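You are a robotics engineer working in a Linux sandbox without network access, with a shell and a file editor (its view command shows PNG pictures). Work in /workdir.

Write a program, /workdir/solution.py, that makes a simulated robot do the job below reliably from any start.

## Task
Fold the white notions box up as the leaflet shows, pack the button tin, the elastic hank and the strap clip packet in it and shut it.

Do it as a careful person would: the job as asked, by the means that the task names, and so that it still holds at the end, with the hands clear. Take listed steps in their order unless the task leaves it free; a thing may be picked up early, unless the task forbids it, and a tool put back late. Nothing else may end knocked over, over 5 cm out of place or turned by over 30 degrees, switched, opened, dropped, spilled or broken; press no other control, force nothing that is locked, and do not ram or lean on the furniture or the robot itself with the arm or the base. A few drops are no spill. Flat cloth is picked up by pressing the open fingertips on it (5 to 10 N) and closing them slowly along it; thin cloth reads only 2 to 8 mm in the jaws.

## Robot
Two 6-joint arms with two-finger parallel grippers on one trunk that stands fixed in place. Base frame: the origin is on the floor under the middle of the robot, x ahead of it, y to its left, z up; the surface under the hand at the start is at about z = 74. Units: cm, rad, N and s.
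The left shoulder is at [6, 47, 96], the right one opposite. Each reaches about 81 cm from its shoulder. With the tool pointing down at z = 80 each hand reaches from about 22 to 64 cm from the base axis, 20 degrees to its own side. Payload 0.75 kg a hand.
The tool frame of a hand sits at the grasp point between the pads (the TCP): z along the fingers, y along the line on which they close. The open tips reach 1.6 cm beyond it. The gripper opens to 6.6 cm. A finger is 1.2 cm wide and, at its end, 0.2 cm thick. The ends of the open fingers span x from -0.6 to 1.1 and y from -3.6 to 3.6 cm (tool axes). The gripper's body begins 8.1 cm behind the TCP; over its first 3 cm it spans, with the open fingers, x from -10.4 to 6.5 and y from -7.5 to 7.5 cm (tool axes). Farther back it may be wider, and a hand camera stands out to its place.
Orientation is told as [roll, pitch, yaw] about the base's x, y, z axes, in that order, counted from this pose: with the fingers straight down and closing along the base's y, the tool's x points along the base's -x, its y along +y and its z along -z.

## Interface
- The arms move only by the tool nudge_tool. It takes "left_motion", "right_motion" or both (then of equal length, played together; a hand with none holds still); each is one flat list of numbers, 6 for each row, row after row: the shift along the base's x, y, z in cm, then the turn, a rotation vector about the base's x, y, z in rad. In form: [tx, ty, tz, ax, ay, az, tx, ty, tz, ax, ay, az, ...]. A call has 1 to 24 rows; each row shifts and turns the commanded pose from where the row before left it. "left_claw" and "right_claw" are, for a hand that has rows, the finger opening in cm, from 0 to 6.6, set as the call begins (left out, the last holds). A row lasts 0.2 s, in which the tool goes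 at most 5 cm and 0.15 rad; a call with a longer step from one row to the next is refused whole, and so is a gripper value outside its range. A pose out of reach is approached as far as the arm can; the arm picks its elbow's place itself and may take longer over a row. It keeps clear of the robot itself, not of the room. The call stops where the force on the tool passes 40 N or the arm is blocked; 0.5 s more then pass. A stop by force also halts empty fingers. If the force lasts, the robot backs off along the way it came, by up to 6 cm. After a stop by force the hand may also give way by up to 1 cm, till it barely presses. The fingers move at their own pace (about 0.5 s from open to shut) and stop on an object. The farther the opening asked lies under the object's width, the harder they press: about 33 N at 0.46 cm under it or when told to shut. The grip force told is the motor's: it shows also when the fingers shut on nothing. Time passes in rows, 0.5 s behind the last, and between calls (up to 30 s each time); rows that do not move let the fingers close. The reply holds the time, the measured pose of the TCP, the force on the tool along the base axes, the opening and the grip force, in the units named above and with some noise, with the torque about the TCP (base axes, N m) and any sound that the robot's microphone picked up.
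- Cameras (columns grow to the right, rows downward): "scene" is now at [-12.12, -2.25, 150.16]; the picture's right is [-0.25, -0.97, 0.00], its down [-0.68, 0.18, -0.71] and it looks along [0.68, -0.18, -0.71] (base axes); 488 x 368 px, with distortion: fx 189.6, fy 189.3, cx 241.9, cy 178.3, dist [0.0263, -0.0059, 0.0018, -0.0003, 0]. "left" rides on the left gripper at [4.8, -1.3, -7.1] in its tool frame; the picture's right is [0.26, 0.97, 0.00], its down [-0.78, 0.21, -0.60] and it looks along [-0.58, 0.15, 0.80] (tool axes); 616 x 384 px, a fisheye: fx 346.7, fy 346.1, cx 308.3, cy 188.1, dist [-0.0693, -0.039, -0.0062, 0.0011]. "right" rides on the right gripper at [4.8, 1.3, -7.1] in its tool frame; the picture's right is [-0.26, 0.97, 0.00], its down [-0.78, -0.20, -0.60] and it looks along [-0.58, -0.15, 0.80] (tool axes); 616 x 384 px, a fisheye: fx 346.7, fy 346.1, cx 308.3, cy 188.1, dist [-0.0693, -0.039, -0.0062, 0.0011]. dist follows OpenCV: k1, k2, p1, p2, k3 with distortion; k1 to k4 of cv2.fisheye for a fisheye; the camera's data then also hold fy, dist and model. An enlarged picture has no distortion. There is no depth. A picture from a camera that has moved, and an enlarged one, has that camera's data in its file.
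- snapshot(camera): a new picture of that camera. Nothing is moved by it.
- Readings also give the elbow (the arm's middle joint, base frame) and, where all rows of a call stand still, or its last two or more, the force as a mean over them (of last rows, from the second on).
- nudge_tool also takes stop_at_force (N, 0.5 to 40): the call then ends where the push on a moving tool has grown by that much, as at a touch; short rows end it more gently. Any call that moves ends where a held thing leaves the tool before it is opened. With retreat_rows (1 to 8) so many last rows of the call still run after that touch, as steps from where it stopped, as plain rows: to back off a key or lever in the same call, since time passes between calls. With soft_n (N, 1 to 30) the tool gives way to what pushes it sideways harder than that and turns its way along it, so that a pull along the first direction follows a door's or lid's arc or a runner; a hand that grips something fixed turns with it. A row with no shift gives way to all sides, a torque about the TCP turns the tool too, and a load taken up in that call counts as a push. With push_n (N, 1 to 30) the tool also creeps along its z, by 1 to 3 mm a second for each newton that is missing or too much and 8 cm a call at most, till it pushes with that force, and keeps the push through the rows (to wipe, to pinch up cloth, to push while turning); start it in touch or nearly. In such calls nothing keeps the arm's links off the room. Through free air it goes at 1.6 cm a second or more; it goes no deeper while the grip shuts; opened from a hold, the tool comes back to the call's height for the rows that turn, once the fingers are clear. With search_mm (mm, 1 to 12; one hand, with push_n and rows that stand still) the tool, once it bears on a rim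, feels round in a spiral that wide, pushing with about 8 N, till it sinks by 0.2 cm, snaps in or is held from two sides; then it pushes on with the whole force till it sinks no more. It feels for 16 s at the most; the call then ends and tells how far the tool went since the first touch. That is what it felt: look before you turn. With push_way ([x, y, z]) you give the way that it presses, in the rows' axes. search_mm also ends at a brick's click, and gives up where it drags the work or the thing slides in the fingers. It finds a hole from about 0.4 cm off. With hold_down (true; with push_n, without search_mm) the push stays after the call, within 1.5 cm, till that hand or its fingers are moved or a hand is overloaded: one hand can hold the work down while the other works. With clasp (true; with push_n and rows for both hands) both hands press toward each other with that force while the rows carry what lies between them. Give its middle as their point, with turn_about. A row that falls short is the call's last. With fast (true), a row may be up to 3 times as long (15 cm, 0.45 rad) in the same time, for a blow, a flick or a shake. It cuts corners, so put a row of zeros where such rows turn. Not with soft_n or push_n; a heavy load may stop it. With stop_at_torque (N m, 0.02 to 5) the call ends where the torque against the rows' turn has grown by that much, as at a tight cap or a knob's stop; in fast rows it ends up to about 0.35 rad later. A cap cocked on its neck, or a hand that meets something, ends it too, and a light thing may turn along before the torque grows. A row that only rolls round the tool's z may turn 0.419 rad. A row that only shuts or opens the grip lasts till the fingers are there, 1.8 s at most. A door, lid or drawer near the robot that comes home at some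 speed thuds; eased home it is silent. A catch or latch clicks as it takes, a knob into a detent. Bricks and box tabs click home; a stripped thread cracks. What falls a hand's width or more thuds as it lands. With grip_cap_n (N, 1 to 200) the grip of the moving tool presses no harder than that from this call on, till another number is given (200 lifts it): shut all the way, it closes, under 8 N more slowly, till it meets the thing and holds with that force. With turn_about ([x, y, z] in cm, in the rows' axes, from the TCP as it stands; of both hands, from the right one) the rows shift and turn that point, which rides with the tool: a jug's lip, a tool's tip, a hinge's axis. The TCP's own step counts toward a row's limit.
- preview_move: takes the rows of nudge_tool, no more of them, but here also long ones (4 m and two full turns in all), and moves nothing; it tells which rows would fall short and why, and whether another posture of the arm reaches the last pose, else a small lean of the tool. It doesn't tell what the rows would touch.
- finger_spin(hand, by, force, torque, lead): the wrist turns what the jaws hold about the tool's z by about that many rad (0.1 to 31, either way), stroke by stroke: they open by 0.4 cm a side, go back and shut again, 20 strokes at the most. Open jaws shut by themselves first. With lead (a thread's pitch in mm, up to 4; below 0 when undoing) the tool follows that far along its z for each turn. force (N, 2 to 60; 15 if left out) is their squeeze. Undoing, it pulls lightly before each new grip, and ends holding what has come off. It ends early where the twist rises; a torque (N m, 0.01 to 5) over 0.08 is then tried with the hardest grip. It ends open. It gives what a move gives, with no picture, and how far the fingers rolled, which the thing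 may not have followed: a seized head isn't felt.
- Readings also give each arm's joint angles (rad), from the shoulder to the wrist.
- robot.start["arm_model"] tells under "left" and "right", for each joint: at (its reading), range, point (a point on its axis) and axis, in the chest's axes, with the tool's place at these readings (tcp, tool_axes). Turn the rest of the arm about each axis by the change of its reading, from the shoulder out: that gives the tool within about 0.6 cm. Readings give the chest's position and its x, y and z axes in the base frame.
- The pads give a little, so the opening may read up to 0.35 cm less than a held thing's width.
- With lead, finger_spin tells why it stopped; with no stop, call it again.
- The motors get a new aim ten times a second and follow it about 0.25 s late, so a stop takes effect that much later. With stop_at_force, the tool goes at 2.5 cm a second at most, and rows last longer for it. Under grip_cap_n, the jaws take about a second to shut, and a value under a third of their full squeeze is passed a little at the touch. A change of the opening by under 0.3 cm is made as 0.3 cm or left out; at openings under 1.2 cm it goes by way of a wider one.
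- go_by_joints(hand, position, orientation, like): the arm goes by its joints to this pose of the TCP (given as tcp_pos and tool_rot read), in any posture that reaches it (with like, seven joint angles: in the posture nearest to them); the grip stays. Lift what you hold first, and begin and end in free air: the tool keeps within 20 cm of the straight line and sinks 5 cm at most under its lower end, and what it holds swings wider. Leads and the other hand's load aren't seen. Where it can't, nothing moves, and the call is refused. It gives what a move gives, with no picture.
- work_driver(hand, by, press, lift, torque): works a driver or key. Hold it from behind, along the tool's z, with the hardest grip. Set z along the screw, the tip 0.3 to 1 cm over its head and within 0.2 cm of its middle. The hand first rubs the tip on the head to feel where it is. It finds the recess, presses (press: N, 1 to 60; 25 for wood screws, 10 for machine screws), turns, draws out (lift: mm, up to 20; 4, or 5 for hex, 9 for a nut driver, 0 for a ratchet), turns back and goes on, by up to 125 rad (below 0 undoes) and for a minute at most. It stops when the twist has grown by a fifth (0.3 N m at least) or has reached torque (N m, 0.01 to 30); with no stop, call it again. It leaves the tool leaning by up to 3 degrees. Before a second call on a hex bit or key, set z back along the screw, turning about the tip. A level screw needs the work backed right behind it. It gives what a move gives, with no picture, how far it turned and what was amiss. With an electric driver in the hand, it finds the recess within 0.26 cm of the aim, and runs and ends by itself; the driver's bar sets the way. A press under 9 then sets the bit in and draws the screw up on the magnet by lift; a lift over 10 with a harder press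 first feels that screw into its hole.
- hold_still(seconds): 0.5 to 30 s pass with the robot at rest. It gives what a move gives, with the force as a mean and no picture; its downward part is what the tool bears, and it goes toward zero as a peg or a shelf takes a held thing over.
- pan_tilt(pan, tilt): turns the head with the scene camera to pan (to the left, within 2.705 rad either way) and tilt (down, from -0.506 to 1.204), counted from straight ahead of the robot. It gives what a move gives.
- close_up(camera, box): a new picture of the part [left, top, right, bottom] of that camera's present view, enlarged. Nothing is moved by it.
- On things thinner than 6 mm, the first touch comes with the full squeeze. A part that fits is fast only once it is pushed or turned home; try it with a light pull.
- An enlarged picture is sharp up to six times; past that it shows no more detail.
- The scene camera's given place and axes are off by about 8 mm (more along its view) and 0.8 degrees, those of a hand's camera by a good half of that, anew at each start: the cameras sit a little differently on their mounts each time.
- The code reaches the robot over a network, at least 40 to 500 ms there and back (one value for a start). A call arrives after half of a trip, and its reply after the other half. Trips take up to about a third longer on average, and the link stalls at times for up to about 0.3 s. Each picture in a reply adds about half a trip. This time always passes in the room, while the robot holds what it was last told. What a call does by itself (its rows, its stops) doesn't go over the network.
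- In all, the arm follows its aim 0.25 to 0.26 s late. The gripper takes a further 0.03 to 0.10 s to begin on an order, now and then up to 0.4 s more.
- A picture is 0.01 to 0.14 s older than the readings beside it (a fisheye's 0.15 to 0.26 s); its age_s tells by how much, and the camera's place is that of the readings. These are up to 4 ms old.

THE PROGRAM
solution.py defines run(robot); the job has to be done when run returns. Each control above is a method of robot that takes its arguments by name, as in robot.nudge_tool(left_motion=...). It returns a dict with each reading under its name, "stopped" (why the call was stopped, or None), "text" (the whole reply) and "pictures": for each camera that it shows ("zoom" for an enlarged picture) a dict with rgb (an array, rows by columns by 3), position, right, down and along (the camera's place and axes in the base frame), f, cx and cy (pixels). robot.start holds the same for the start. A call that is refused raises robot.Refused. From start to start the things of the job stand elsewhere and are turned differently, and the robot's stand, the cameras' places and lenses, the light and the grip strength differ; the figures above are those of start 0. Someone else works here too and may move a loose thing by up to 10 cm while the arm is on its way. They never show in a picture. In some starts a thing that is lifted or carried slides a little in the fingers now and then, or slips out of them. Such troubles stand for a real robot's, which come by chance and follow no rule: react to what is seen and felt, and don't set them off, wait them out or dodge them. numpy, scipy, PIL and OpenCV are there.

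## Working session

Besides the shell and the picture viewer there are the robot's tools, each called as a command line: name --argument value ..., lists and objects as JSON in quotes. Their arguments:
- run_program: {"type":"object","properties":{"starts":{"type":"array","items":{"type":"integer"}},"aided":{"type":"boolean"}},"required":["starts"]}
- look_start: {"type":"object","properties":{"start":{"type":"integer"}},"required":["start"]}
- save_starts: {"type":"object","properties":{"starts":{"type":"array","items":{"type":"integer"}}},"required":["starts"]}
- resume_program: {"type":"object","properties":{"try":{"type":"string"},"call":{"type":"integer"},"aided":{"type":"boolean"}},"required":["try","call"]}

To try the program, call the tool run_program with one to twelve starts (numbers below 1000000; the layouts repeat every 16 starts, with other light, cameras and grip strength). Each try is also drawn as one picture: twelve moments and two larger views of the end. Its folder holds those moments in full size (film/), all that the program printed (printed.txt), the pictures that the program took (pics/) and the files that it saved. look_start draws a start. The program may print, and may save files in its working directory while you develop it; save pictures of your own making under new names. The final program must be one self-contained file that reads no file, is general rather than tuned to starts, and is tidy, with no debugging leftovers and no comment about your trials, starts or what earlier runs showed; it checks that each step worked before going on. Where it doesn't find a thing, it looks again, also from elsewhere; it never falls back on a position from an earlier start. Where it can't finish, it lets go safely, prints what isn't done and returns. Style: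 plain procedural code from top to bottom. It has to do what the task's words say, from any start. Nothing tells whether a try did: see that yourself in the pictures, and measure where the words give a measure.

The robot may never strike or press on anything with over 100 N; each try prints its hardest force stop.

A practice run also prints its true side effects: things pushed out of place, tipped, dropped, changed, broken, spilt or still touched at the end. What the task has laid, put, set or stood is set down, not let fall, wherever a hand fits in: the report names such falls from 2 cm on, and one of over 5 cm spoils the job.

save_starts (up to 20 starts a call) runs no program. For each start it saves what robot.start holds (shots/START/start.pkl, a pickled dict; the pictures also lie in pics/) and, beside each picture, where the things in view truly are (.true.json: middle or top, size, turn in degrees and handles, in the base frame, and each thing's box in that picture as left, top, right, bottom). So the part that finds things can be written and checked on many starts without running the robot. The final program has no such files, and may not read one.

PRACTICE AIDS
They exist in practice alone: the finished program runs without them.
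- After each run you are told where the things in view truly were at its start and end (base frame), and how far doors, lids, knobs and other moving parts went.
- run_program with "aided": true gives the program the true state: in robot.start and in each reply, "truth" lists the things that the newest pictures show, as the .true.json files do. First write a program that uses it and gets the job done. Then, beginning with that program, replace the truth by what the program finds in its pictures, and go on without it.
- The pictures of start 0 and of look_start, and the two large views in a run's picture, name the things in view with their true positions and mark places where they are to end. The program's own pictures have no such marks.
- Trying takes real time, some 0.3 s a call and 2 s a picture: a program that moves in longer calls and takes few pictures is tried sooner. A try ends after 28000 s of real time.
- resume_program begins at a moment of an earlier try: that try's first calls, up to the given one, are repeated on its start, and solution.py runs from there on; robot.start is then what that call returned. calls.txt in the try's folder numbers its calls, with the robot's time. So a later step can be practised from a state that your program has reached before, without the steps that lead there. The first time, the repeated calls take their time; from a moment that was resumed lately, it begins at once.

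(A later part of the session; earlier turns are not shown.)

```bash
cd /workdir && sed -n 500,1000p solution.py
```

```text
    k = cam.get('dist')
    if cam.get('model') == 'fisheye':
        r = np.hypot(x, y) + 1e-12
        t = np.minimum(np.arctan2(r, z), 1.25)
        scale = t * (1 + k[0] * t ** 2 + k[1] * t ** 4 + k[2] * t ** 6 + k[3] * t ** 8) / r
        u, v = x * scale, y * scale
    else:
        u, v = x / z, y / z
        if cam.get('model') == 'radial':
            r2 = u * u + v * v
            scale = 1 + k[0] * r2 + k[1] * r2 ** 2 + k[4] * r2 ** 3
            u, v = (u * scale + 2 * k[2] * u * v + k[3] * (r2 + 2 * u * u),
                    v * scale + k[2] * (r2 + 2 * v * v) + 2 * k[3] * u * v)
    return np.column_stack([cam['cx'] + cam['f'] * u, cam['cy'] + cam.get('fy', cam['f']) * v])


def placed(picture, position, axes):
    return dict(picture, position=position, right=axes[:, 0], down=axes[:, 1], along=axes[:, 2])


def in_view(cam, points, border=4):
    rows, cols = cam['rgb'].shape[:2]
    u, v = project(cam, points).T
    d = points - cam['position']
    ahead = d @ cam['along'] > 0.52 * np.linalg.norm(d, axis=1)
    return ahead & (u > border) & (u < cols - 1 - border) & (v > border) & (v < rows - 1 - border)


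def hidden_by(solid, eye, points, margin):
    """Which of the sight lines to the points pass through the convex solid."""
    planes = ConvexHull(solid).equations
    start = planes[:, :3] @ eye + planes[:, 3] - margin
    rate = (points - eye) @ planes[:, :3].T
    t = -start / np.where(np.abs(rate) < 1e-9, 1e-9, rate)
    return np.where(rate < 0, t, 0).max(1).clip(0) < np.where(rate >= 0, t, 1).min(1).clip(None, 1)


def finger_solids(width):
    return [np.array([(x, side * (y + width / 2), z) for x, y, z in FINGER]) for side in (-1, 1)]


def robot_solids(hand):
    """Convex pieces of an arm and its hand, as they stand now."""
    p, R, _, points = chain(hand, read_joints(hand) + offset(hand))
    solids = [np.array(s) @ R.T + p for s in finger_solids(opening(hand)) + HAND_BODY]
    cube = np.array(block((-4, 4), (-4, 4), (-4, 4)))
    return solids + [np.vstack([points[a] + cube, points[b] + cube]) for a, b in ((1, 2), (2, 4))]


def log_colours(picture, white=1.0):
    return np.log(cv2.GaussianBlur((picture['rgb'] / white).astype(np.float32), (0, 0), 0.7) + 8)


def shade(picture):
    """Log brightness in blue, less for what is warmer in colour than the white card, like its brown cut or wood."""
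    red, _, blue = np.moveaxis(log_colours(picture), 2, 0)
    white = np.percentile((red - blue)[blue >= np.percentile(blue, 93)], 25)
    return blue - 1.5 * np.maximum(0, red - blue - white - 0.04)


def find_edges(image, at, normal, reach):
    """Along each normal, the best step from light to dark: its offset, its height and its light side."""
    offsets = np.arange(-reach - 2, reach + 2.1, 0.5)
    q = at[:, None] + offsets[None, :, None] * normal[:, None]
    line = map_coordinates(image, [q[..., 1], q[..., 0]], order=1, mode='nearest')
    drop, offsets = line[:, :-4] - line[:, 4:], offsets[2:-2]
    peak = (drop[:, 1:-1] >= drop[:, :-2]) & (drop[:, 1:-1] >= drop[:, 2:])
    k = (peak * np.minimum(drop[:, 1:-1], 0.35) * np.exp(-0.5 * (offsets[1:-1] / reach) ** 2)).argmax(1) + 1
    i = np.arange(len(k))
    a, b, c = drop[i, k - 1], drop[i, k], drop[i, k + 1]
    between = 0.5 * np.clip(0.5 * (a - c) / (a - 2 * b + c - 1e-9), -1, 1)
    return offsets[k] + between, b * peak[i, k - 1], line[i, k - 1]


def edge_normals(cam, points, along, out):
    """Pixels of edge points and the normals there that point to the outer side."""
    at = project(cam, points)
    tangent = project(cam, points + 0.01 * along) - at
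    normal = np.column_stack([tangent[:, 1], -tangent[:, 0]]) / (np.linalg.norm(tangent, axis=1)[:, None] + 1e-12)
    return at, normal * np.sign(((project(cam, points + 0.01 * out) - at) * normal).sum(1))[:, None]


def finger_edges(width):
    """Points on the outline of the open fingertips in the tool frame, and the ways along and into them."""
    points, along, inward = [], [], []
    for side in (-1, 1):
        for start, way, length, into in (((0.785, width / 2 + 0.2, 1.6), (0.229, 0.349, -1), 2.6, (-1, 0, 0)),
                                         ((-0.183, width / 2, 1.6), (-0.344, 0.09, -1), 2.6, (0, 1, 0)),
                                         ((-0.183, width / 2, 1.6), (1, 0, 0), 0.97, (0, 1, 0))):
            flip = np.array([1, side, 1])
            for t in np.arange(0.15, length - 0.1, 0.12):
                points.append(flip * (np.array(start) + t * np.array(way)))
                along.append(flip * way)
                inward.append(flip * into)
    return np.array(points), np.array(along), np.array(inward)


def find_mount(hand, pictures):
    """Where the hand's camera sits, from the outline of the open fingers before the lightest that was seen behind them."""
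    flip = np.diag([1.0, 1.0 if hand == 'right' else -1.0, 1.0])
    axes = flip @ MOUNT_AXES @ np.diag([flip[1, 1], 1.0, 1.0])
    points, along, inward = finger_edges(np.mean([picture['width'] for picture in pictures]))
    image = np.max([log_colours(picture).mean(2) for picture in pictures], axis=0)
    silhouette = np.maximum(image, np.percentile(image, 90) - 0.5)
    prior = np.diag(1 / np.array([0.3, 0.3, 0.7, 0.005, 0.005, 0.007]) ** 2)

    def camera(e):
        return placed(pictures[0], flip @ MOUNT_AT + axes @ e[:3], axes @ turn(e[3:]))

    e = np.zeros(6)
    for reach in (40, 40, 30, 18, 10, 5, 3, 2):
        at, normal = edge_normals(camera(e), points, along, inward)
        found, height, _ = find_edges(silhouette if reach > 5 else image, at, normal, reach)
        target, scale = at + found[:, None] * normal, max(0.5, reach / 4)
        for _ in range(3):
            miss, *nudged = [((project(camera(e + d), points) - target) * normal).sum(1)
                             for d in [np.zeros(6), *(1e-5 * np.eye(6))]]
            J = (np.array(nudged) - miss).T / 1e-5
            weight = (height > 0.15) / (scale ** 2 + miss ** 2)
            e = e - np.linalg.solve(J.T @ (weight[:, None] * J) + prior, J.T @ (weight * miss) + prior @ e)
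    if np.mean((height > 0.3) & (np.abs(miss) < 1)) < 0.75:
        raise Trouble(f'the {hand} camera does not show the fingers')
    return camera(e)['position'], axes @ turn(e[3:])


def take(camera):
    """A picture, with what is needed to work out where it was taken from."""
    picture = dict(note(S.robot.snapshot(camera=camera))['pictures'][camera], source=camera)
    picture['solids'] = [s for hand in HANDS if hand != camera for s in robot_solids(hand)]
    if camera == 'scene':
        S.overview = picture
    else:
        picture.update(joints=read_joints(camera), width=opening(camera))
    return picture


def take_close(centre, half_width):
    """An enlarged picture from the head camera, round a point of the base frame."""
    cam = camera_of(S.overview, S.x)[0]
    u, v = project(cam, centre)[0]
    w = half_width * cam['f'] / ((centre - cam['position']) @ cam['along'])
    rows, cols = cam['rgb'].shape[:2]
    u, v = np.clip(u, w, cols - w), np.clip(v, 0.75 * w, rows - 0.75 * w)
    box = [int(u - w), int(v - 0.75 * w), int(u + w), int(v + 0.75 * w)]
    picture = dict(note(S.robot.close_up(camera='scene', box=box))['pictures']['zoom'], source='scene')
    picture['solids'] = [s for hand in HANDS for s in robot_solids(hand)]
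    return picture


def take_box():
    return take_close(at_box([0, -7, 0]), 32)


def camera_of(picture, x, slack=0.0):
    """The camera of a picture as it truly stood, the own fingers before it, and the axes of its errors."""
    hand = picture['source']
    if hand == 'scene':
        position = picture['position'] + x[HEAD][:3]
        axes = turn(x[HEAD][3:]) @ np.column_stack([picture['right'], picture['down'], picture['along']])
        return placed(picture, position, axes), [], (np.eye(3), np.tile(position, (3, 1)))
    p, R, axes, points = chain(hand, picture['joints'] + x[OFFSET[hand]] + slack)
    at, mount = S.arm[hand].mount
    return placed(picture, p + R @ at, R @ mount), [s @ R.T + p for s in finger_solids(picture['width'])], (axes, points)


# ---------------------------------------------------------------- seeing the box

SLACK = np.radians([0.12, 0.15, 0.25, 0.25, 0.3, 0.3])


def box_edges(picture, x, slack, margin):
    """The visible edge points: their numbers, places on their panels, pixels and normals towards the dark side."""
    cam, fingers, _ = camera_of(picture, x, slack)
    frames = panel_frames(x[PLACE], x[FOLDS])
    seen, local, along, dark = seen_edges(frames, cam['position'])
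    points = carried(frames, EDGE_PANEL, local)
    seen &= in_view(cam, points)
    for solid in fingers:
        seen &= ~hidden_by(solid, cam['position'], points, margin)
    for solid in picture['solids']:
        seen &= ~hidden_by(solid, cam['position'], points, margin + 0.2)
    return (np.flatnonzero(seen), local[seen], *edge_normals(cam, points[seen], along[seen], dark[seen]))


def edge_rates(picture, x, slack, which, local, normal):
    """Pixels of edge points, how they move along their normals with each unknown, and pixels per cm."""
    cam, _, (axes, pivots) = camera_of(picture, x, slack)
    frames = panel_frames(x[PLACE], x[FOLDS])
    panels = EDGE_PANEL[which]
    points = carried(frames, panels, local)
    at = project(cam, points)
    slope = np.column_stack([((project(cam, points + 1e-3 * e) - at) * normal).sum(1) * 1e3 for e in np.eye(3)])

    def about(axes, pivots):
        return np.einsum('nki,ni->nk', np.cross(axes[None], points[:, None] - pivots[None]), slope)

    J = np.zeros((len(points), len(x) + 6))
    J[:, :2] = slope[:, :2]
    J[:, 2:3] = about(UP[None], frames[1][:1])
    hinges = np.einsum('kij,kj->ki', frames[0], HINGE)
    J[:, FOLDS] = about(hinges, carried(frames, np.arange(len(NAMES)), PIVOT)) * CARRIES[panels]
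    if picture['source'] == 'scene':
        J[:, HEAD] = -np.hstack([slope, about(axes, pivots)])
    else:
        J[:, OFFSET[picture['source']]] = J[:, -6:] = -about(axes, pivots)
    return at, J, np.linalg.norm(slope, axis=1)


def fit_box(picture, start, reach):
    """Fit the belief to a picture from a first guess, searching this many pixels for each edge."""
    size = len(S.x)
    mean = np.r_[S.x, np.zeros(6)]
    prior = np.zeros((size + 6, size + 6))
    prior[:size, :size] = np.linalg.inv(S.cov)
    prior[size:, size:] = np.diag(SLACK ** -2)
    z = np.r_[start, np.zeros(6)]
    image = shade(picture)
    lit = np.percentile(image, 97) - 1.2
    fit = SimpleNamespace(share=0.0, count=0, score=-np.inf, picture=picture)
    for reach in [r for r in (40, 30, 20, 12, 8, 5, 3, 2, 2) if r <= reach]:
        which, local, at, normal = box_edges(picture, z[:size], z[size:], 0.1 + 0.01 * reach)
        if len(which) < 25:
            return fit
        found, height, light = find_edges(image, at, normal, reach)
        target, clear = at + found[:, None] * normal, (height > 0.12) & (light > lit)
        for _ in range(3):
            at, J, zoom = edge_rates(picture, z[:size], z[size:], which, local, normal)
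            miss = ((at - target) * normal).sum(1)
            spread = np.hypot(max(0.4, reach / 4), 0.025 * zoom)
            weight = clear / (spread ** 2 + miss ** 2) / 6
            information = J.T @ (weight[:, None] * J) + prior
            z = z - np.linalg.solve(information, J.T @ (weight * miss) + prior @ (z - mean))
    fit.x, fit.slack, fit.cov = z[:size], z[size:], np.linalg.inv(information)[:size, :size]
    fit.which, fit.at, fit.good = which, at, clear & (np.abs(miss) < 2.4 * spread)
    fit.share, fit.count = fit.good.mean(), fit.good.sum()
    fit.surprise = np.sqrt((z - mean) @ prior @ (z - mean))
    fit.score = fit.count - (~fit.good).sum() - fit.surprise ** 2
    return fit


def shows(fit, name):
    """Whether a fit rests on enough edge points of a panel and of those that hang on it."""
    good = fit.good[CARRIES[EDGE_PANEL[fit.which], NAMES.index(name)]]
    return good.sum() >= 6 and good.mean() > 0.6


def assume(guess):
    for name, angle in guess.items():
        expect(name, angle, 40)


def best_fit(picture, guesses=({},), tries=14):
    """The best of several fits. They start from guesses of some folds' angles and from places strewn widely."""
    assume(guesses[0])
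    strew = np.linalg.cholesky(S.cov) @ np.random.default_rng(0).standard_normal((len(S.x), tries))
    strew[[FOLDS.start + NAMES.index(name) for name in guesses[0]]] *= 0.15
    best = None
    for n in range(tries):
        assume(guesses[n % len(guesses)])
        fit = fit_box(picture, S.x + strew[:, n] * (n >= len(guesses)), 30)
        if best is None or fit.score > best.score:
            best = fit
        if n + 1 >= len(guesses) and best.share > 0.88 and best.surprise < 4 and all(shows(best, k) for k in guesses[0]):
            break
    assume(guesses[0])
    return best


def accept(fit):
    """Believe a fit. A camera's first fit also tells, by the card's colour, what white looks like to it."""
    S.x, S.cov, source = fit.x, fit.cov, fit.picture['source']
    if source in HANDS:
        S.arm[source].slack = fit.slack
    if source not in S.white:
        light = np.moveaxis(cv2.dilate(fit.picture['rgb'], np.ones((5, 5))), 2, 0)
        card = np.median([map_coordinates(c, fit.at[fit.good].T[::-1], order=0) for c in light], axis=1)
        S.white[source] = card / card[1]


GRID = 0.5
GRID_CORNER = np.array([5.0, -65.0])
GRID_SHAPE = (150, 260)


def from_above(cam, image, level):
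    """An image resampled on a grid at this height: rows run along x, columns along y."""
    cells = np.indices(GRID_SHAPE).reshape(2, -1).T * GRID + GRID_CORNER
    pixels = project(cam, np.column_stack([cells, np.full(len(cells), level)])).astype(np.float32)
    return cv2.remap(image, pixels.reshape(*GRID_SHAPE, 2), None, cv2.INTER_LINEAR)


def cover(shapes, eye, level):
    """The cells of the grid that these outlines cover for the eye."""
    mask = np.zeros(GRID_SHAPE, np.uint8)
    for points in shapes:
        flat = eye[:2] + (points - eye)[:, :2] * ((level - eye[2]) / (points[:, 2:] - eye[2]))
        cells = ((flat - GRID_CORNER) / GRID)[:, ::-1]
        cv2.fillConvexPoly(mask, cv2.convexHull((cells * 16).astype(np.int32)), 1, shift=4)
    return mask


def box_outlines(place):
    Rs, ts = panel_frames(place, S.x[FOLDS])
    return [np.array(PANELS[name][3]) @ Rs[k][:, :2].T + ts[k] for k, name in enumerate(NAMES)]


def search_box(picture, swing, within):
    """The place at which the box's outline matches a picture of the head camera best."""
    cam, level = camera_of(picture, S.x)[0], TABLE + 2 * HALF
    image = from_above(cam, shade(picture), level)
    dark, light = np.percentile(image[50:100, 70:190], [25, 85])
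    image = np.clip((image - (dark + light) / 2) / (light - dark), -0.35, 0.35)
    image[cover(picture['solids'], cam['position'], level) > 0] = 0
    spectrum = np.fft.rfft2(image)
    shifts = np.stack(np.meshgrid(*[np.fft.fftfreq(n, 1 / n) * GRID for n in GRID_SHAPE], indexing='ij'), -1)
    best = (-np.inf, None)
    for yaw in S.x[2] + np.radians(np.arange(-swing, swing + 1, 2.0)):
        mask = cover(box_outlines(np.r_[S.x[:2], yaw]), cam['position'], level).astype(np.float32)
        rim = mask - cv2.GaussianBlur(mask, (0, 0), 3)
        score = np.fft.irfft2(spectrum * np.conj(np.fft.rfft2(rim)), GRID_SHAPE)
        score[np.linalg.norm(shifts, axis=2) > within] = -np.inf
        if score.max() > best[0]:
            best = (score.max(), np.r_[S.x[:2] + shifts.reshape(-1, 2)[score.argmax()], yaw])
    return best[1]


def find_box(guesses=({},), swing=30, within=14):
    """Find the box with the head camera, wherever near its last place it now lies."""
    S.x[PLACE] = search_box(take('scene'), swing, within)
    loosen(2.0)
    fit = best_fit(take_box(), guesses)
    if fit.share < 0.6 or fit.count < 60:
        return False
    accept(fit)
    return True


def study(picture, guesses=({},)):
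    """Bring the belief up to date from a picture. Returns the fit, or None if the box isn't seen."""
    fit = best_fit(picture, guesses)
    if fit.share < 0.78:
        before = S.x.copy(), S.cov.copy()
        again = best_fit(picture, guesses) if find_box(guesses) else fit
        if again.score > fit.score:
            fit = again
        else:
            S.x, S.cov = before
    if fit.share < 0.6 or fit.count < 40:
        return None
    accept(fit)
    return fit


def see_box():
    """Bring the box's place up to date with the head camera."""
    loosen(0.5, 1.0)
    if not study(take_box()):
        raise Trouble('the box is not to be seen')


# ---------------------------------------------------------------- getting about

SIGN = {'left': 1, 'right': -1}
SHOULDER = {hand: np.array([6.0, 47.0 * SIGN[hand], 96.0]) for hand in HANDS}
WORK_PLACE = np.array([38.0, 3.5, 0.0])
FREE_SPOT = (4.0, -5.5)


def leaning(hand, point, lean):
    """Tool axes that lean by this many degrees towards the hand's shoulder, with the wrist not rolled."""
    away = unit((point - SHOULDER[hand]) * [1, 1, 0])
    return tool_axes(away * np.sin(np.radians(lean)) - UP * np.cos(np.radians(lean)), np.cross(UP, away))


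def tip_pose(point, R):
    return point - R @ TIP, R


def raised(pose, by):
    return pose[0] + by * UP, pose[1]


def rise(hand, height):
    """Go straight up until the fingertips are this high over the table."""
    pose = pose_aimed(hand)
    missing = TABLE + height - (pose[0] + pose[1] @ TIP)[2]
    if missing > 0.3:
        glide(hand, [raised(pose, missing)], 2.0, push=0)
        in_free_air(hand)


def go(hand, pose, claw=None, height=9.0):
    """Swing the hand to a pose in free air by way of this height, over whatever stands between."""
    rise(hand, height)
    missing = max(0.0, TABLE + height - (pose[0] + pose[1] @ TIP)[2])
    stopped = travel({hand: raised(pose, missing)}, None if claw is None else {hand: claw})
    if missing and not stopped:
        stopped = glide(hand, [pose], 2.0)
        in_free_air(hand)
    if stopped:
        raise Trouble(f'the {hand} hand was stopped on its way')


def park(*hands):
    for hand in hands:
        rise(hand, 9.0)
    travel({hand: (np.array([28.0, 36.0 * SIGN[hand], 100.0]), tool_axes(-UP, [0, 1, 0])) for hand in hands})


# ---------------------------------------------------------------- getting ready

def get_ready():
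    """Find the blank, and learn from looks at it where each hand truly is."""
    travel({hand: (np.array([28.0, 36.0 * SIGN[hand], 100.0]), tool_axes(-UP, [0, 1, 0])) for hand in HANDS},
           dict.fromkeys(HANDS, OPEN))
    for pan in (0.0, 0.25, -0.25):
        note(S.robot.pan_tilt(pan=pan, tilt=0.9))
        S.x[PLACE] = 42.0, 3.0, 0.0
        if find_box(swing=70, within=25):
            break
    else:
        raise Trouble('the flat box is not to be seen')
    for hand in HANDS:
        s, pictures = SIGN[hand], []
        for point, fingers, closing in (([36, 8 * s, 94], [0.15, -0.25 * s, -1], [s, 0.6, 0]),
                                        ([36, 4 * s, 84], [0.2, -0.35 * s, -1], [s, 0.6, 0]),
                                        ([33, 6 * s, 82], [0.05, -0.1 * s, -1], [0, 1, 0]),
                                        ([40, 4 * s, 82], [0.3, -0.5 * s, -1], [s, -0.4, 0])):
            travel({hand: tip_pose(np.array(point, float), tool_axes(fingers, closing))})
            pictures.append(take(hand))
        park(hand)
        S.arm[hand].mount = find_mount(hand, pictures)
        if sum(study(picture) is not None for picture in pictures) < 2:
            raise Trouble(f'the {hand} hand does not see the box')
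    for item in THINGS:
        find_thing(item)


def lies_at(place, within):
    return np.linalg.norm(S.x[:2] - place[:2]) < within and abs(S.x[2] - place[2]) < 0.06 * within


def slide_box(goal=WORK_PLACE):
    """Press a fingertip on each end of the box and slide it to where both hands reach all of it.

    A finger that has only a short way to go presses lightly, so that the card turns under it.
    """
    on_floor = FREE_SPOT if is_packed(HANK) else (4.0, 1.5)
    spots = {'left': on_floor if fold('front wall') > 5 else (0.0, 11.0), 'right': (0.0, -22.0)}

    def spot(hand, place):
        return turn(UP * place[2]) @ [*spots[hand], 0.0] + [*place[:2], TABLE + 2 * HALF]

    def paths(points, pace):
        return {hand: line_path(hand, [tip_pose(p, axes[hand]) for p in points(hand)], pace) for hand in HANDS}

    for attempt in range(7):
        if lies_at(goal, 1.0 if attempt < 4 else 2.0):
            return park(*HANDS)
        clear_the_way(goal)
        start = S.x[PLACE].copy()
        axes = {hand: easiest(hand, [leaning(hand, spot(hand, start), lean) for lean in (0, 8, 16, 24, 32)],
                              lambda R: [tip_pose(spot(hand, place), R) for place in (start, goal)]) for hand in HANDS}
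        travel({hand: tip_pose(spot(hand, start) + 6.5 * UP, axes[hand]) for hand in HANDS}, dict.fromkeys(HANDS, 0.0))
        loosen(0.2)
        if not study(take_box()) or not lies_at(start, 1.5):
            continue
        start = S.x[PLACE].copy()
        ways = {hand: spot(hand, goal) - spot(hand, start) for hand in HANDS}
        longest = max(np.linalg.norm(way) for way in ways.values())
        pushes = {hand: (5.5 * way - max(3 * longest, 10 * np.linalg.norm(way)) * UP) / longest for hand, way in ways.items()}
        drive(paths(lambda hand: [spot(hand, start)], 1.2))
        drive(paths(lambda hand: [spot(hand, start)] * 3, 1.0), pushes={hand: pushes[hand] * UP for hand in HANDS})
        drive(paths(lambda hand: [spot(hand, p) for p in np.linspace(start, goal, int(longest / 0.7) + 3)], 3.0), pushes=pushes)
        drive(paths(lambda hand: [spot(hand, goal)] * 2 + [spot(hand, goal) + 6.5 * UP], 1.5), pushes=dict.fromkeys(HANDS, 0))
        for hand in HANDS:
            in_free_air(hand)
        S.x[PLACE] = goal
        loosen(2.0)
        study(take_box())
    raise Trouble('the box does not slide into reach')


# ---------------------------------------------------------------- holding the card down

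PRESS = 27.0


def on_panel(name, point, angles=None):
    """Where a point of the flat blank, given with its height over the card's middle, is, or is at other fold angles."""
    folds = np.radians([(angles or {}).get(n, fold(n)) for n in NAMES])
    Rs, ts = panel_frames(S.x[PLACE], folds)
    return Rs[NAMES.index(name)] @ np.asarray(point, float) + ts[NAMES.index(name)]


def press_down(hand):
    """Press where the hand stands, and correct the press by what the motors feel."""
    if not glide(hand, [pose_aimed(hand)] * 4, push=-20 * UP):
        missing = np.clip(PRESS - S.reading[hand + '_force'][2], -5, 14)
        glide(hand, [pose_aimed(hand)] * 3, push=-(20 + missing) * UP)
```

```bash
cd /workdir && sed -n 1000,1450p solution.py
```

```text
def hold_down(hand, spot, height=0.45, lean=0.7):
    """Press the shut fingertips on a spot of the box, leaning clear of the other hand, which then lets go."""
    if S.holder == hand:
        if spot == S.spot:
            return
        let_up()
    pose = box_pose([*spot, height], [0, -lean * SIGN[hand], -1], [0, 1, 0])
    go(hand, raised(pose, 1.5), 0.0)
    settle(hand, raised(pose, 1.5), 0.3)
    glide(hand, [pose], 0.7)
    press_down(hand)
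    if S.holder:
        let_up()
    S.holder, S.spot = hand, spot


def keep_holding():
    """Make sure that the box is held, and bring the press back, which a stop of the other hand takes away."""
    if np.linalg.norm(in_box(tip_now(S.holder))[:2] - S.spot) > 3.0 or not lies_at(WORK_PLACE, 3.0):
        raise Trouble('the box has been moved')
    if not S.arm[S.holder].push.any():
        press_down(S.holder)


def let_up():
    hand, S.holder = S.holder, None
    glide(hand, [pose_aimed(hand)] * 3 + [raised(pose_aimed(hand), 3.0)], 1.5, push=0)
    in_free_air(hand)
    park(hand)


# ---------------------------------------------------------------- folding a panel up

KEPT = 0.6


def crease_job(hand, name, at, reach, closing, pitch=0.0, base=0.0):
    """The hand meets the crease at this point, closing this way and pitched so; the edge lies that far out.

    The front wall has the inner wall standing off it at an angle; its own length is then the base.
    """
    return SimpleNamespace(hand=hand, name=name, at=np.array(at), reach=reach, closing=closing, pitch=pitch, base=base)


def section(job):
    """Where the hand meets a crease, on the table, and the level way out across it."""
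    return at_box([*job.at, 0]), box_axes() @ np.r_[PANELS[job.name][2], 0.0]


def ray(angle):
    return np.array([np.cos(np.radians(angle)), np.sin(np.radians(angle))])


def slope(job, angle):
    """How steeply the card stands at its edge when it is pushed to this angle of the crease."""
    bent = fold('wall top') + fold('inner wall') + np.clip(2.5 * (angle - fold(job.name)), 0, 18)
    return angle + bent * (job.base > 0)


def on_face(job, angle, from_edge=0.0):
    """A point on the card's outer face in the section across its crease: outwards, and up from the table."""
    steep = slope(job, angle)
    return np.array([0, HALF]) + job.base * ray(angle) + (job.reach - from_edge) * ray(steep) + HALF * ray(steep - 90)


def finger_corner(job, width=OPEN):
    """The corner of the outer finger's pad that is lowest, or else nearest to the card, in the tool frame."""
    (cx, cy), (ox, oy) = job.closing, PANELS[job.name][2]
    corner = np.sign(job.pitch or cx * oy - cy * ox)
    return np.array([TIP[0] - 0.5 * corner, np.sign(cx * ox + cy * oy) * width / 2, TIP[2]])


def finger_pose(job, place, roll=-8.0, width=OPEN):
    """The pose with the outer fingertip at a place of the section and the hand rolled inwards about the crease."""
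    point, out = section(job)
    R = tool_axes(-UP, box_axes() @ np.r_[job.closing, 0.0]) @ turn([0, np.radians(job.pitch), 0])
    R = turn(np.cross(out, UP) * np.radians(roll)) @ R
    return point + place[0] * out + place[1] * UP - R @ finger_corner(job, width), R


def finger_place(job, side=1):
    """Where in the section the outer fingertip is, or with a side of -1 the inner one."""
    point, out = section(job)
    off = tip_now(job.hand, finger_corner(job, side * opening(job.hand))) - point
    return np.array([off @ out, off[2]])


def come_down(hand, pose):
    """Bring the open hand from over a pose to just above it."""
    glide(hand, [raised(pose, max(1.0, pose_aimed(hand)[0][2] - pose[0][2])), raised(pose, 1.0)], 1.5, OPEN)
    in_free_air(hand)
    settle(hand, raised(pose, 1.0))


def play(job, steps):
    """Play steps of the section, each a place of the outer fingertip, its push and the hand's roll."""
    out = section(job)[1]
    return follow(job.hand, [(finger_pose(job, place, roll), force[0] * out + force[1] * UP) for place, force, roll in steps])


def meet_edge(job, place, force, roll):
    """Come down outside the card's edge and push against it."""
    hand, outside, down = job.hand, place + [0.6, 0], np.array([0, -5.0 * (place[1] < 0.1)])
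    come_down(hand, finger_pose(job, outside, roll))
    return play(job, [(outside + [0, 0.5], 0 * down, roll)] + [(outside, down, roll)] * 2
                + [(outside + t * (place - outside), down + t * force, roll) for t in (0.3, 0.6, 1, 1)])


def leave_edge(job):
    outside = finger_place(job) + [1.5, 0]
    glide(job.hand, [finger_pose(job, outside), finger_pose(job, [outside[0], max(6.5, outside[1] + 3)])], 1.5, push=0)
    in_free_air(job.hand)


def push_against_holder(job, poses, down, inwards):
    """Press down and push across the crease, while the holding hand pushes back so that the box doesn't slide."""
    out = section(job)[1]
    return drive({job.hand: line_path(job.hand, poses, 3.0), S.holder: line_path(S.holder, [pose_aimed(S.holder)], 3.0)},
                 pushes={job.hand: -down * UP - inwards * out, S.holder: S.arm[S.holder].push * UP + 0.55 * inwards * out})


def pinch_edge_up(job, effort):
    """Pinch a flat panel's edge against a fingertip that is pressed on the card, and roll the hand to lift it.

    The pressed fingertip's friction backs only a part of the squeeze that the edge needs; the arm adds the rest.
    Tells whether the arm was overloaded.
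    """
    hand, across = job.hand, abs(np.dot(job.closing, PANELS[job.name][2]))
    stopped = meet_edge(job, np.array([job.reach, 0.0]), np.array([-7.0 * effort, 0.0]), -6)
    inner = np.array([finger_place(job, -1)[0], 2 * HALF])
    press = 22 + np.clip(6 - S.reading[hand + '_force'][2], 0, 9)

    def pose(roll):
        width = OPEN - max(0, roll) / 60
        return finger_pose(job, inner + across * width * ray(roll), roll, width)

    stopped = stopped or push_against_holder(job, [pose(roll) for roll in range(-6, 1)], effort * press, effort * 15)
    stopped = stopped or glide(hand, [pose(roll) for roll in (0.5, 1, *range(2, 23, 2))], 3.0, OPEN - 2.4, grip_cap_n=20)
    push_against_holder(job, [pose_aimed(hand)], 0, 0)
    glide(hand, [raised(pose_aimed(hand), 0.2)], 3.0, OPEN)
    glide(hand, [raised(pose(10), 1.0), raised(pose(-8), 6.5)], 2.0)
    in_free_air(hand)
    return bool(stopped)


def lift_edge(job, goal, inwards):
    """Push a fingertip against a flat panel's cut edge, take it up by friction till the crease gives, and ease it down."""
    def step(angle, torque):
        return on_face(job, angle), torque / job.reach * ray(angle + 90) - inwards * ray(angle), min(angle / 2 - 6, 15)

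    steps = [step(angle, min(1.8 * angle, 25)) for angle in goal * np.linspace(0, 1, 17) ** 1.4]
    if not (meet_edge(job, *steps[0]) or play(job, steps)):
        note(S.robot.hold_still(seconds=6))
        play(job, [step(angle, 0) for angle in np.linspace(goal, 0.4 * goal, 10)])
    leave_edge(job)


def sweep_step(job, angle, start):
    """The step for a panel that stood at the start angle and is now at this one.

    The pad first takes the panel's edge along by friction; the fingertip then gets under the panel's face.
    """
    steep, edge = slope(job, angle), on_face(job, angle)
    under = np.interp(steep, [45, 80], [min(1.1, on_face(job, start)[1]), 1.1])
    share = np.interp(steep, [70, 90], [0, 1])
    place = (1 - share) * (edge - [0, under]) + share * on_face(job, angle, 1.1)
    lever = edge + share * (place - edge)
    torque = np.clip(angle - start, 0, 18 + 0.07 * angle)
    force = torque / (lever @ lever) * np.array([-lever[1], lever[0]]) - np.interp(steep, [20, 80], [8, 1]) * unit(lever)
    return place, force, np.interp(angle, [30, 70], [-8, -22 if job.base else -8])


def sweep(job, goal):
    """Fold a panel to the goal with the outer finger, keep it there till the crease has set, and let it go."""
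    start = fold(job.name)
    stopped = meet_edge(job, *sweep_step(job, start, start))
    angles = np.linspace(start, goal, int((goal - start) * (job.base + job.reach) / 25) + 2)[1:]
    if not (stopped or play(job, [sweep_step(job, angle, start) for angle in angles])):
        note(S.robot.hold_still(seconds=12))
        play(job, [sweep_step(job, angle, angle) for angle in np.linspace(goal, KEPT * goal - 15, 8)])
    leave_edge(job)


def views_from(hand, poses):
    """Pictures from those of the poses that the hand reaches, one after another, and last one from the head."""
    for pose in poses:
        if posture(hand, pose) is not None:
            glide(hand, [pose], 2.0, OPEN)
            in_free_air(hand)
            yield take(hand)
    yield take_box()


def inspect(hand, poses, guesses, votes=1):
    """See some folds, which should be near one of the guesses, from these poses in turn until so many views agree."""
    loosen(0.5, 2.0)
    seen = []
    for picture in views_from(hand, poses):
        fit = study(picture, guesses)
        if fit and all(shows(fit, name) for name in guesses[0]):
            seen.append([fold(name) for name in guesses[0]])
            if (np.abs(np.subtract(seen, seen[-1])).max(1) < 6).sum() >= votes:
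                return
    raise Trouble(f'the {" and ".join(guesses[0])} is not to be seen')


def look_at_crease(job, *angles):
    """Seen edge-on, a steep panel's edge is easily taken for its crease, so it needs a second view."""
    views = (([0.5, 6.5], -8), ([-2.0, 9.0], 4), ([5.0, 9.0], -16), ([3.0, 10.0], 8), ([0.0, 14.0], -12))
    inspect(job.hand, [finger_pose(job, *view) for view in views], [{job.name: angle} for angle in angles], 1 + (angles[0] > 60))


def skewed(job):
    """The job with the jaws turned aside so far that the wrist has room to roll them about the crease."""
    jobs = [SimpleNamespace(**dict(vars(job), closing=unit(np.add(job.closing, (0, skew))))) for skew in (0, 0.2, 0.35)]
    return easiest(job.hand, jobs, lambda j: [finger_pose(j, [j.reach, max(0, roll / 10)], roll) for roll in range(-8, 23, 5)], 0.15)


def approach(job):
    go(job.hand, finger_pose(job, [0.5, 6.5]), OPEN)
    look_at_crease(job, fold(job.name))


def crease(job, least, goal):
    """Fold a panel so far beyond upright that it springs back to no less than the least angle."""
    job, effort = skewed(job), 1.0
    approach(job)
    for _ in range(10):
        start = fold(job.name)
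        if start >= least:
            return
        keep_holding()
        if on_face(job, start)[1] < 0.45:
            effort = 0.87 * effort if pinch_edge_up(job, effort) else min(1.1, 1.05 * effort)
            look_at_crease(job, 12, 0, 25)
        else:
            sweep(job, goal)
            for ear in (name for name in NAMES if PANELS[name][0] == job.name and fold(name) < 30):
                expect(ear, -12, 12)
            look_at_crease(job, KEPT * goal, start, 70, 50, 30, 110)
            if 60 < fold(job.name) < least:
                goal += (least + 3 - fold(job.name)) / KEPT
    raise Trouble(f'the {job.name} does not stay folded')


NEAR_SIDE = crease_job('left', 'near side', (-8.15, 4), 4.2, (-1, 0), 16)
FAR_SIDE = crease_job('left', 'far side', (8.15, 4), 4.2, (-1, 0), 16)
WHOLE_BLANK = crease_job('left', 'near side', (8.15, 4), 20.5, (-1, 0), 16)


def tilt_blank():
    """Start the far side's crease with little force: press that side down and lift the blank by its near edge."""
    hold_down('right', (10.2, -3))
    approach(NEAR_SIDE)
    keep_holding()
    lift_edge(WHOLE_BLANK, 45, 10)
    let_up()
    expect('near side', fold('near side'), 6)
    go('left', finger_pose(FAR_SIDE, [0.5, 6.5]), OPEN)
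    look_at_crease(FAR_SIDE, 18, 0, 30)


def fold_sides():
    for _ in range(3):
        if fold('far side') < 7 and fold('near side') < 30:
            tilt_blank()
    hold_down('right', (0, -4))
    crease(NEAR_SIDE, 82, 148)
    crease(FAR_SIDE, 82, 157)


# ---------------------------------------------------------------- the ears

def ear_pose(hand, name, angle, lead=0.0):
    """The pose with an ear, which stands at this angle, between the fingertips.

    An arm that pushes away from the robot dips; so that it doesn't press a far ear on the floor, it climbs as it turns.
    """
    side, end = np.sign(PANELS[name][1])
    tip = on_panel(name, [9.9 * side, 12.0 * end, lead], {name: angle})
    if side > 0:
        tip[2] = TABLE + np.interp(angle, [-10, 150], [1.4, 2.45])
    turned = np.radians(min(5 + 0.8 * angle, 125))
    free_end = box_axes() @ [-side * np.sin(turned), end * np.cos(turned), 0]
    fingers = leaning(hand, tip, 9)[:, 2]
    return tip_pose(tip, tool_axes(fingers, np.cross(fingers, free_end)))


def turn_ear(hand, name, goal):
    """Take an ear loosely between the fingers and turn it inwards, low down, so that its wall doesn't give way.

    The hand stands more askew to the far ears, so these need a wider fork.
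    """
    start, (fork, lead) = fold(name), (1.25, 0.35) if 'far' in name else (0.9, 0.2)
    pose = ear_pose(hand, name, start)
    go(hand, raised(pose, 3.8), 3.0, 6.5)
    settle(hand, raised(pose, 3.8), 0.25)
    stopped = glide(hand, [pose], 1.0)
    stopped = stopped or glide(hand, [ear_pose(hand, name, angle, lead) for angle in np.linspace(start, goal, 24)], 2.0, fork)
    if not stopped:
        note(S.robot.hold_still(seconds=12))
        glide(hand, [ear_pose(hand, name, angle) for angle in np.linspace(goal, KEPT * goal, 10)], 2.0, 1.8)
    rise(hand, 6.5)


def look_at_ear(hand, name, *angles):
    across = box_axes() @ [*np.sign(PANELS[name][1]) * [-1, 1], 0]
    p, R = ear_pose(hand, name, angles[0])
    poses = [(p + aside * across + height * UP, R) for aside, height in ((2.5, 5), (4.5, 8), (-1, 11))]
    go(hand, poses[0], OPEN, 6.5)
    inspect(hand, poses, [{name: angle} for angle in angles])


def fold_ear(hand, name, least=81, goal=149):
    look_at_ear(hand, name, fold(name))
    for _ in range(5):
        start = fold(name)
        if start >= least:
            return
        keep_holding()
        turn_ear(hand, name, goal)
        expect(PANELS[name][0], 84, 5)
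        look_at_ear(hand, name, 85, start, 60, 35, 105)
        if 60 < fold(name) < least:
            goal = min(165, goal + (least + 4 - fold(name)) / KEPT)
    raise Trouble(f'the {name} does not stay folded')


def fold_ears():
    for hand, holder, spot, end in (('left', 'right', (0, -4), 'front'), ('right', 'left', (0, 4), 'back')):
        hold_down(holder, spot)
        for side in ('near', 'far'):
            fold_ear(hand, f'{side} {end} ear')


def set_sides_upright():
    """Turning the ears lets the side walls sag outwards; push them back until the ears rest on the floor."""
    hold_down('right', (0, -4))
    for job in (NEAR_SIDE, FAR_SIDE):
        approach(job)
        for goal in (97, 101):
            if fold(job.name) < 86:
                keep_holding()
                sweep(job, goal)
                look_at_crease(job, 89)
        if fold(job.name) < 80:
            raise Trouble(f'the {job.name} does not stand upright')


# ---------------------------------------------------------------- the front wall

FRONT = ('front wall', 'wall top', 'inner wall')
FRONT_LIFT = crease_job('left', 'wall top', (0, 12.95), 4.65, (0, 1))
FRONT_SWEEP = crease_job('left', 'front wall', (0, 8.65), 4.65, (0, 1), base=4.3)


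def look_at_front(*guesses):
    views = [([3.5, 11], 0)] * int(guesses[0][0] > 30) + [([7, 10], -12), ([10, 12], -25), ([4, 15], -10)]
    poses = [finger_pose(FRONT_SWEEP, *view) for view in views]
    go('left', poses[0], OPEN, 10.0)
    inspect('left', poses, [dict(zip(FRONT, angles)) for angles in guesses])


def roll_pose(angles, width, gap=0.0):
    """The pose with the inner fingertip on the inner wall's outer face, for these angles of the three creases."""
    point = on_panel('inner wall', [0, 16.5, -HALF - gap], dict(zip(FRONT, angles)))
    lean = np.radians(np.interp(sum(angles), [200, 260], [20, 0]))
    R = box_axes() @ tool_axes([0, -np.sin(lean), -np.cos(lean)], [0, 1, 0])
    corner = np.array([TIP[0], -width / 2 - np.interp(sum(angles), [150, 200], [0.2, 0]), TIP[2]])
    return point - R @ corner, R


def astride(width, height):
    """The pose with the outer finger against the upright front wall."""
    return box_pose([0, 8.75 - width / 2, height], -UP, [0, 1, 0])


def roll_over():
    """Push the inner wall over the ears with one finger, get the other behind the front wall, and shut them."""
    start = np.array([fold(name) for name in FRONT])
    pose = roll_pose(start, 4.4, 0.8)
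    glide('left', [raised(pose, 4.0)], 2.0, 4.4)
    in_free_air('left')
    settle('left', raised(pose, 4.0), 0.25)
    upright = np.array([90, min(90, start[1] + 14), start[2] + 7])
    way = np.vstack([np.linspace(start, upright, 10), np.linspace(upright, [90, 90, max(28, upright[2])], 14)])
    glide('left', [pose], 1.0)
    glide('left', [roll_pose(angles, 4.4) for angles in way], 1.0)
    glide('left', [astride(3.5, height) for height in (3.4, 2.8, 2.3)], 1.0, 3.5, -9 * UP)
    glide('left', [astride(2.6, height) for height in (1.8, 1.3, 0.9)], 1.0, 2.6, -6 * UP)
    glide('left', [astride(2.6, 0.55)] * 3, 1.0, push=0)
    for _ in range(3):
        glide('left', [astride(1.0, 0.55)] * 10, 1.0, 0.0, grip_cap_n=200)
        if opening('left') < 1.1:
            return True
    return False


def seat_tabs():
    """Draw the lightly shut fingers down the double wall, so that the inner wall's tabs click into their slots."""
    clicks = S.clicks
    for cap in (10, 14, 7):
        glide('left', [pose_aimed('left')] * 3, 1.0, 1.5)
        glide('left', [astride(1.0, 2.7)], 1.0)
        glide('left', [astride(1.0, 2.7)] * 6, 1.0, 0.0, grip_cap_n=cap)
        glide('left', [astride(1.0, 2.7)] * 2 + [astride(1.0, 1.6)], 0.25, push=-(10 + cap) * UP)
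        glide('left', [pose_now('left')] * 3, 1.0, push=0)
        if S.clicks >= clicks + 2:
            break
    return S.clicks > clicks


def fold_front():
    hold_down('right', (0, -4))
    look_at_front(tuple(fold(name) for name in FRONT))
    for _ in range(9):
        start = tuple(fold(name) for name in FRONT)
        keep_holding()
        if on_face(FRONT_SWEEP, start[0])[1] < 0.45:
            lift_edge(FRONT_LIFT, 52, 12)
            look_at_front((0, 18, 0), (0, 0, 0), (12, 0, 0), (0, 0, 22))
        elif start[0] < 35:
            sweep(FRONT_SWEEP, 92)
            look_at_front((50, 18, 0), (30, 40, 0), start)
        else:
            clicks = S.clicks
            if roll_over():
                seat_tabs()
            glide('left', [pose_aimed('left')] * 3, 1.0, 3.0)
            rise('left', 9.0)
            if S.clicks > clicks:
                for name, angle in zip(FRONT, (89.5, 82, 98)):
                    expect(name, angle, 1)
                return let_up()
            look_at_front((50, 55, 55), (50, 55, 30), start)
    raise Trouble('the tabs of the front wall do not click home')


# ---------------------------------------------------------------- seeing the three things

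COMPASS = np.array([ray(angle) for angle in range(0, 360, 15)])
TOPS = np.array([(x, y, TABLE + 1.0) for x in np.arange(18.0, 68.0) for y in np.arange(-62.0, 62.0)])


def slab(length, width, height):
    return np.array(block((-length / 2, 0, length / 2), (-width / 2, width / 2), (0, height)))


def thing(name, body, patch, tint, spot):
```

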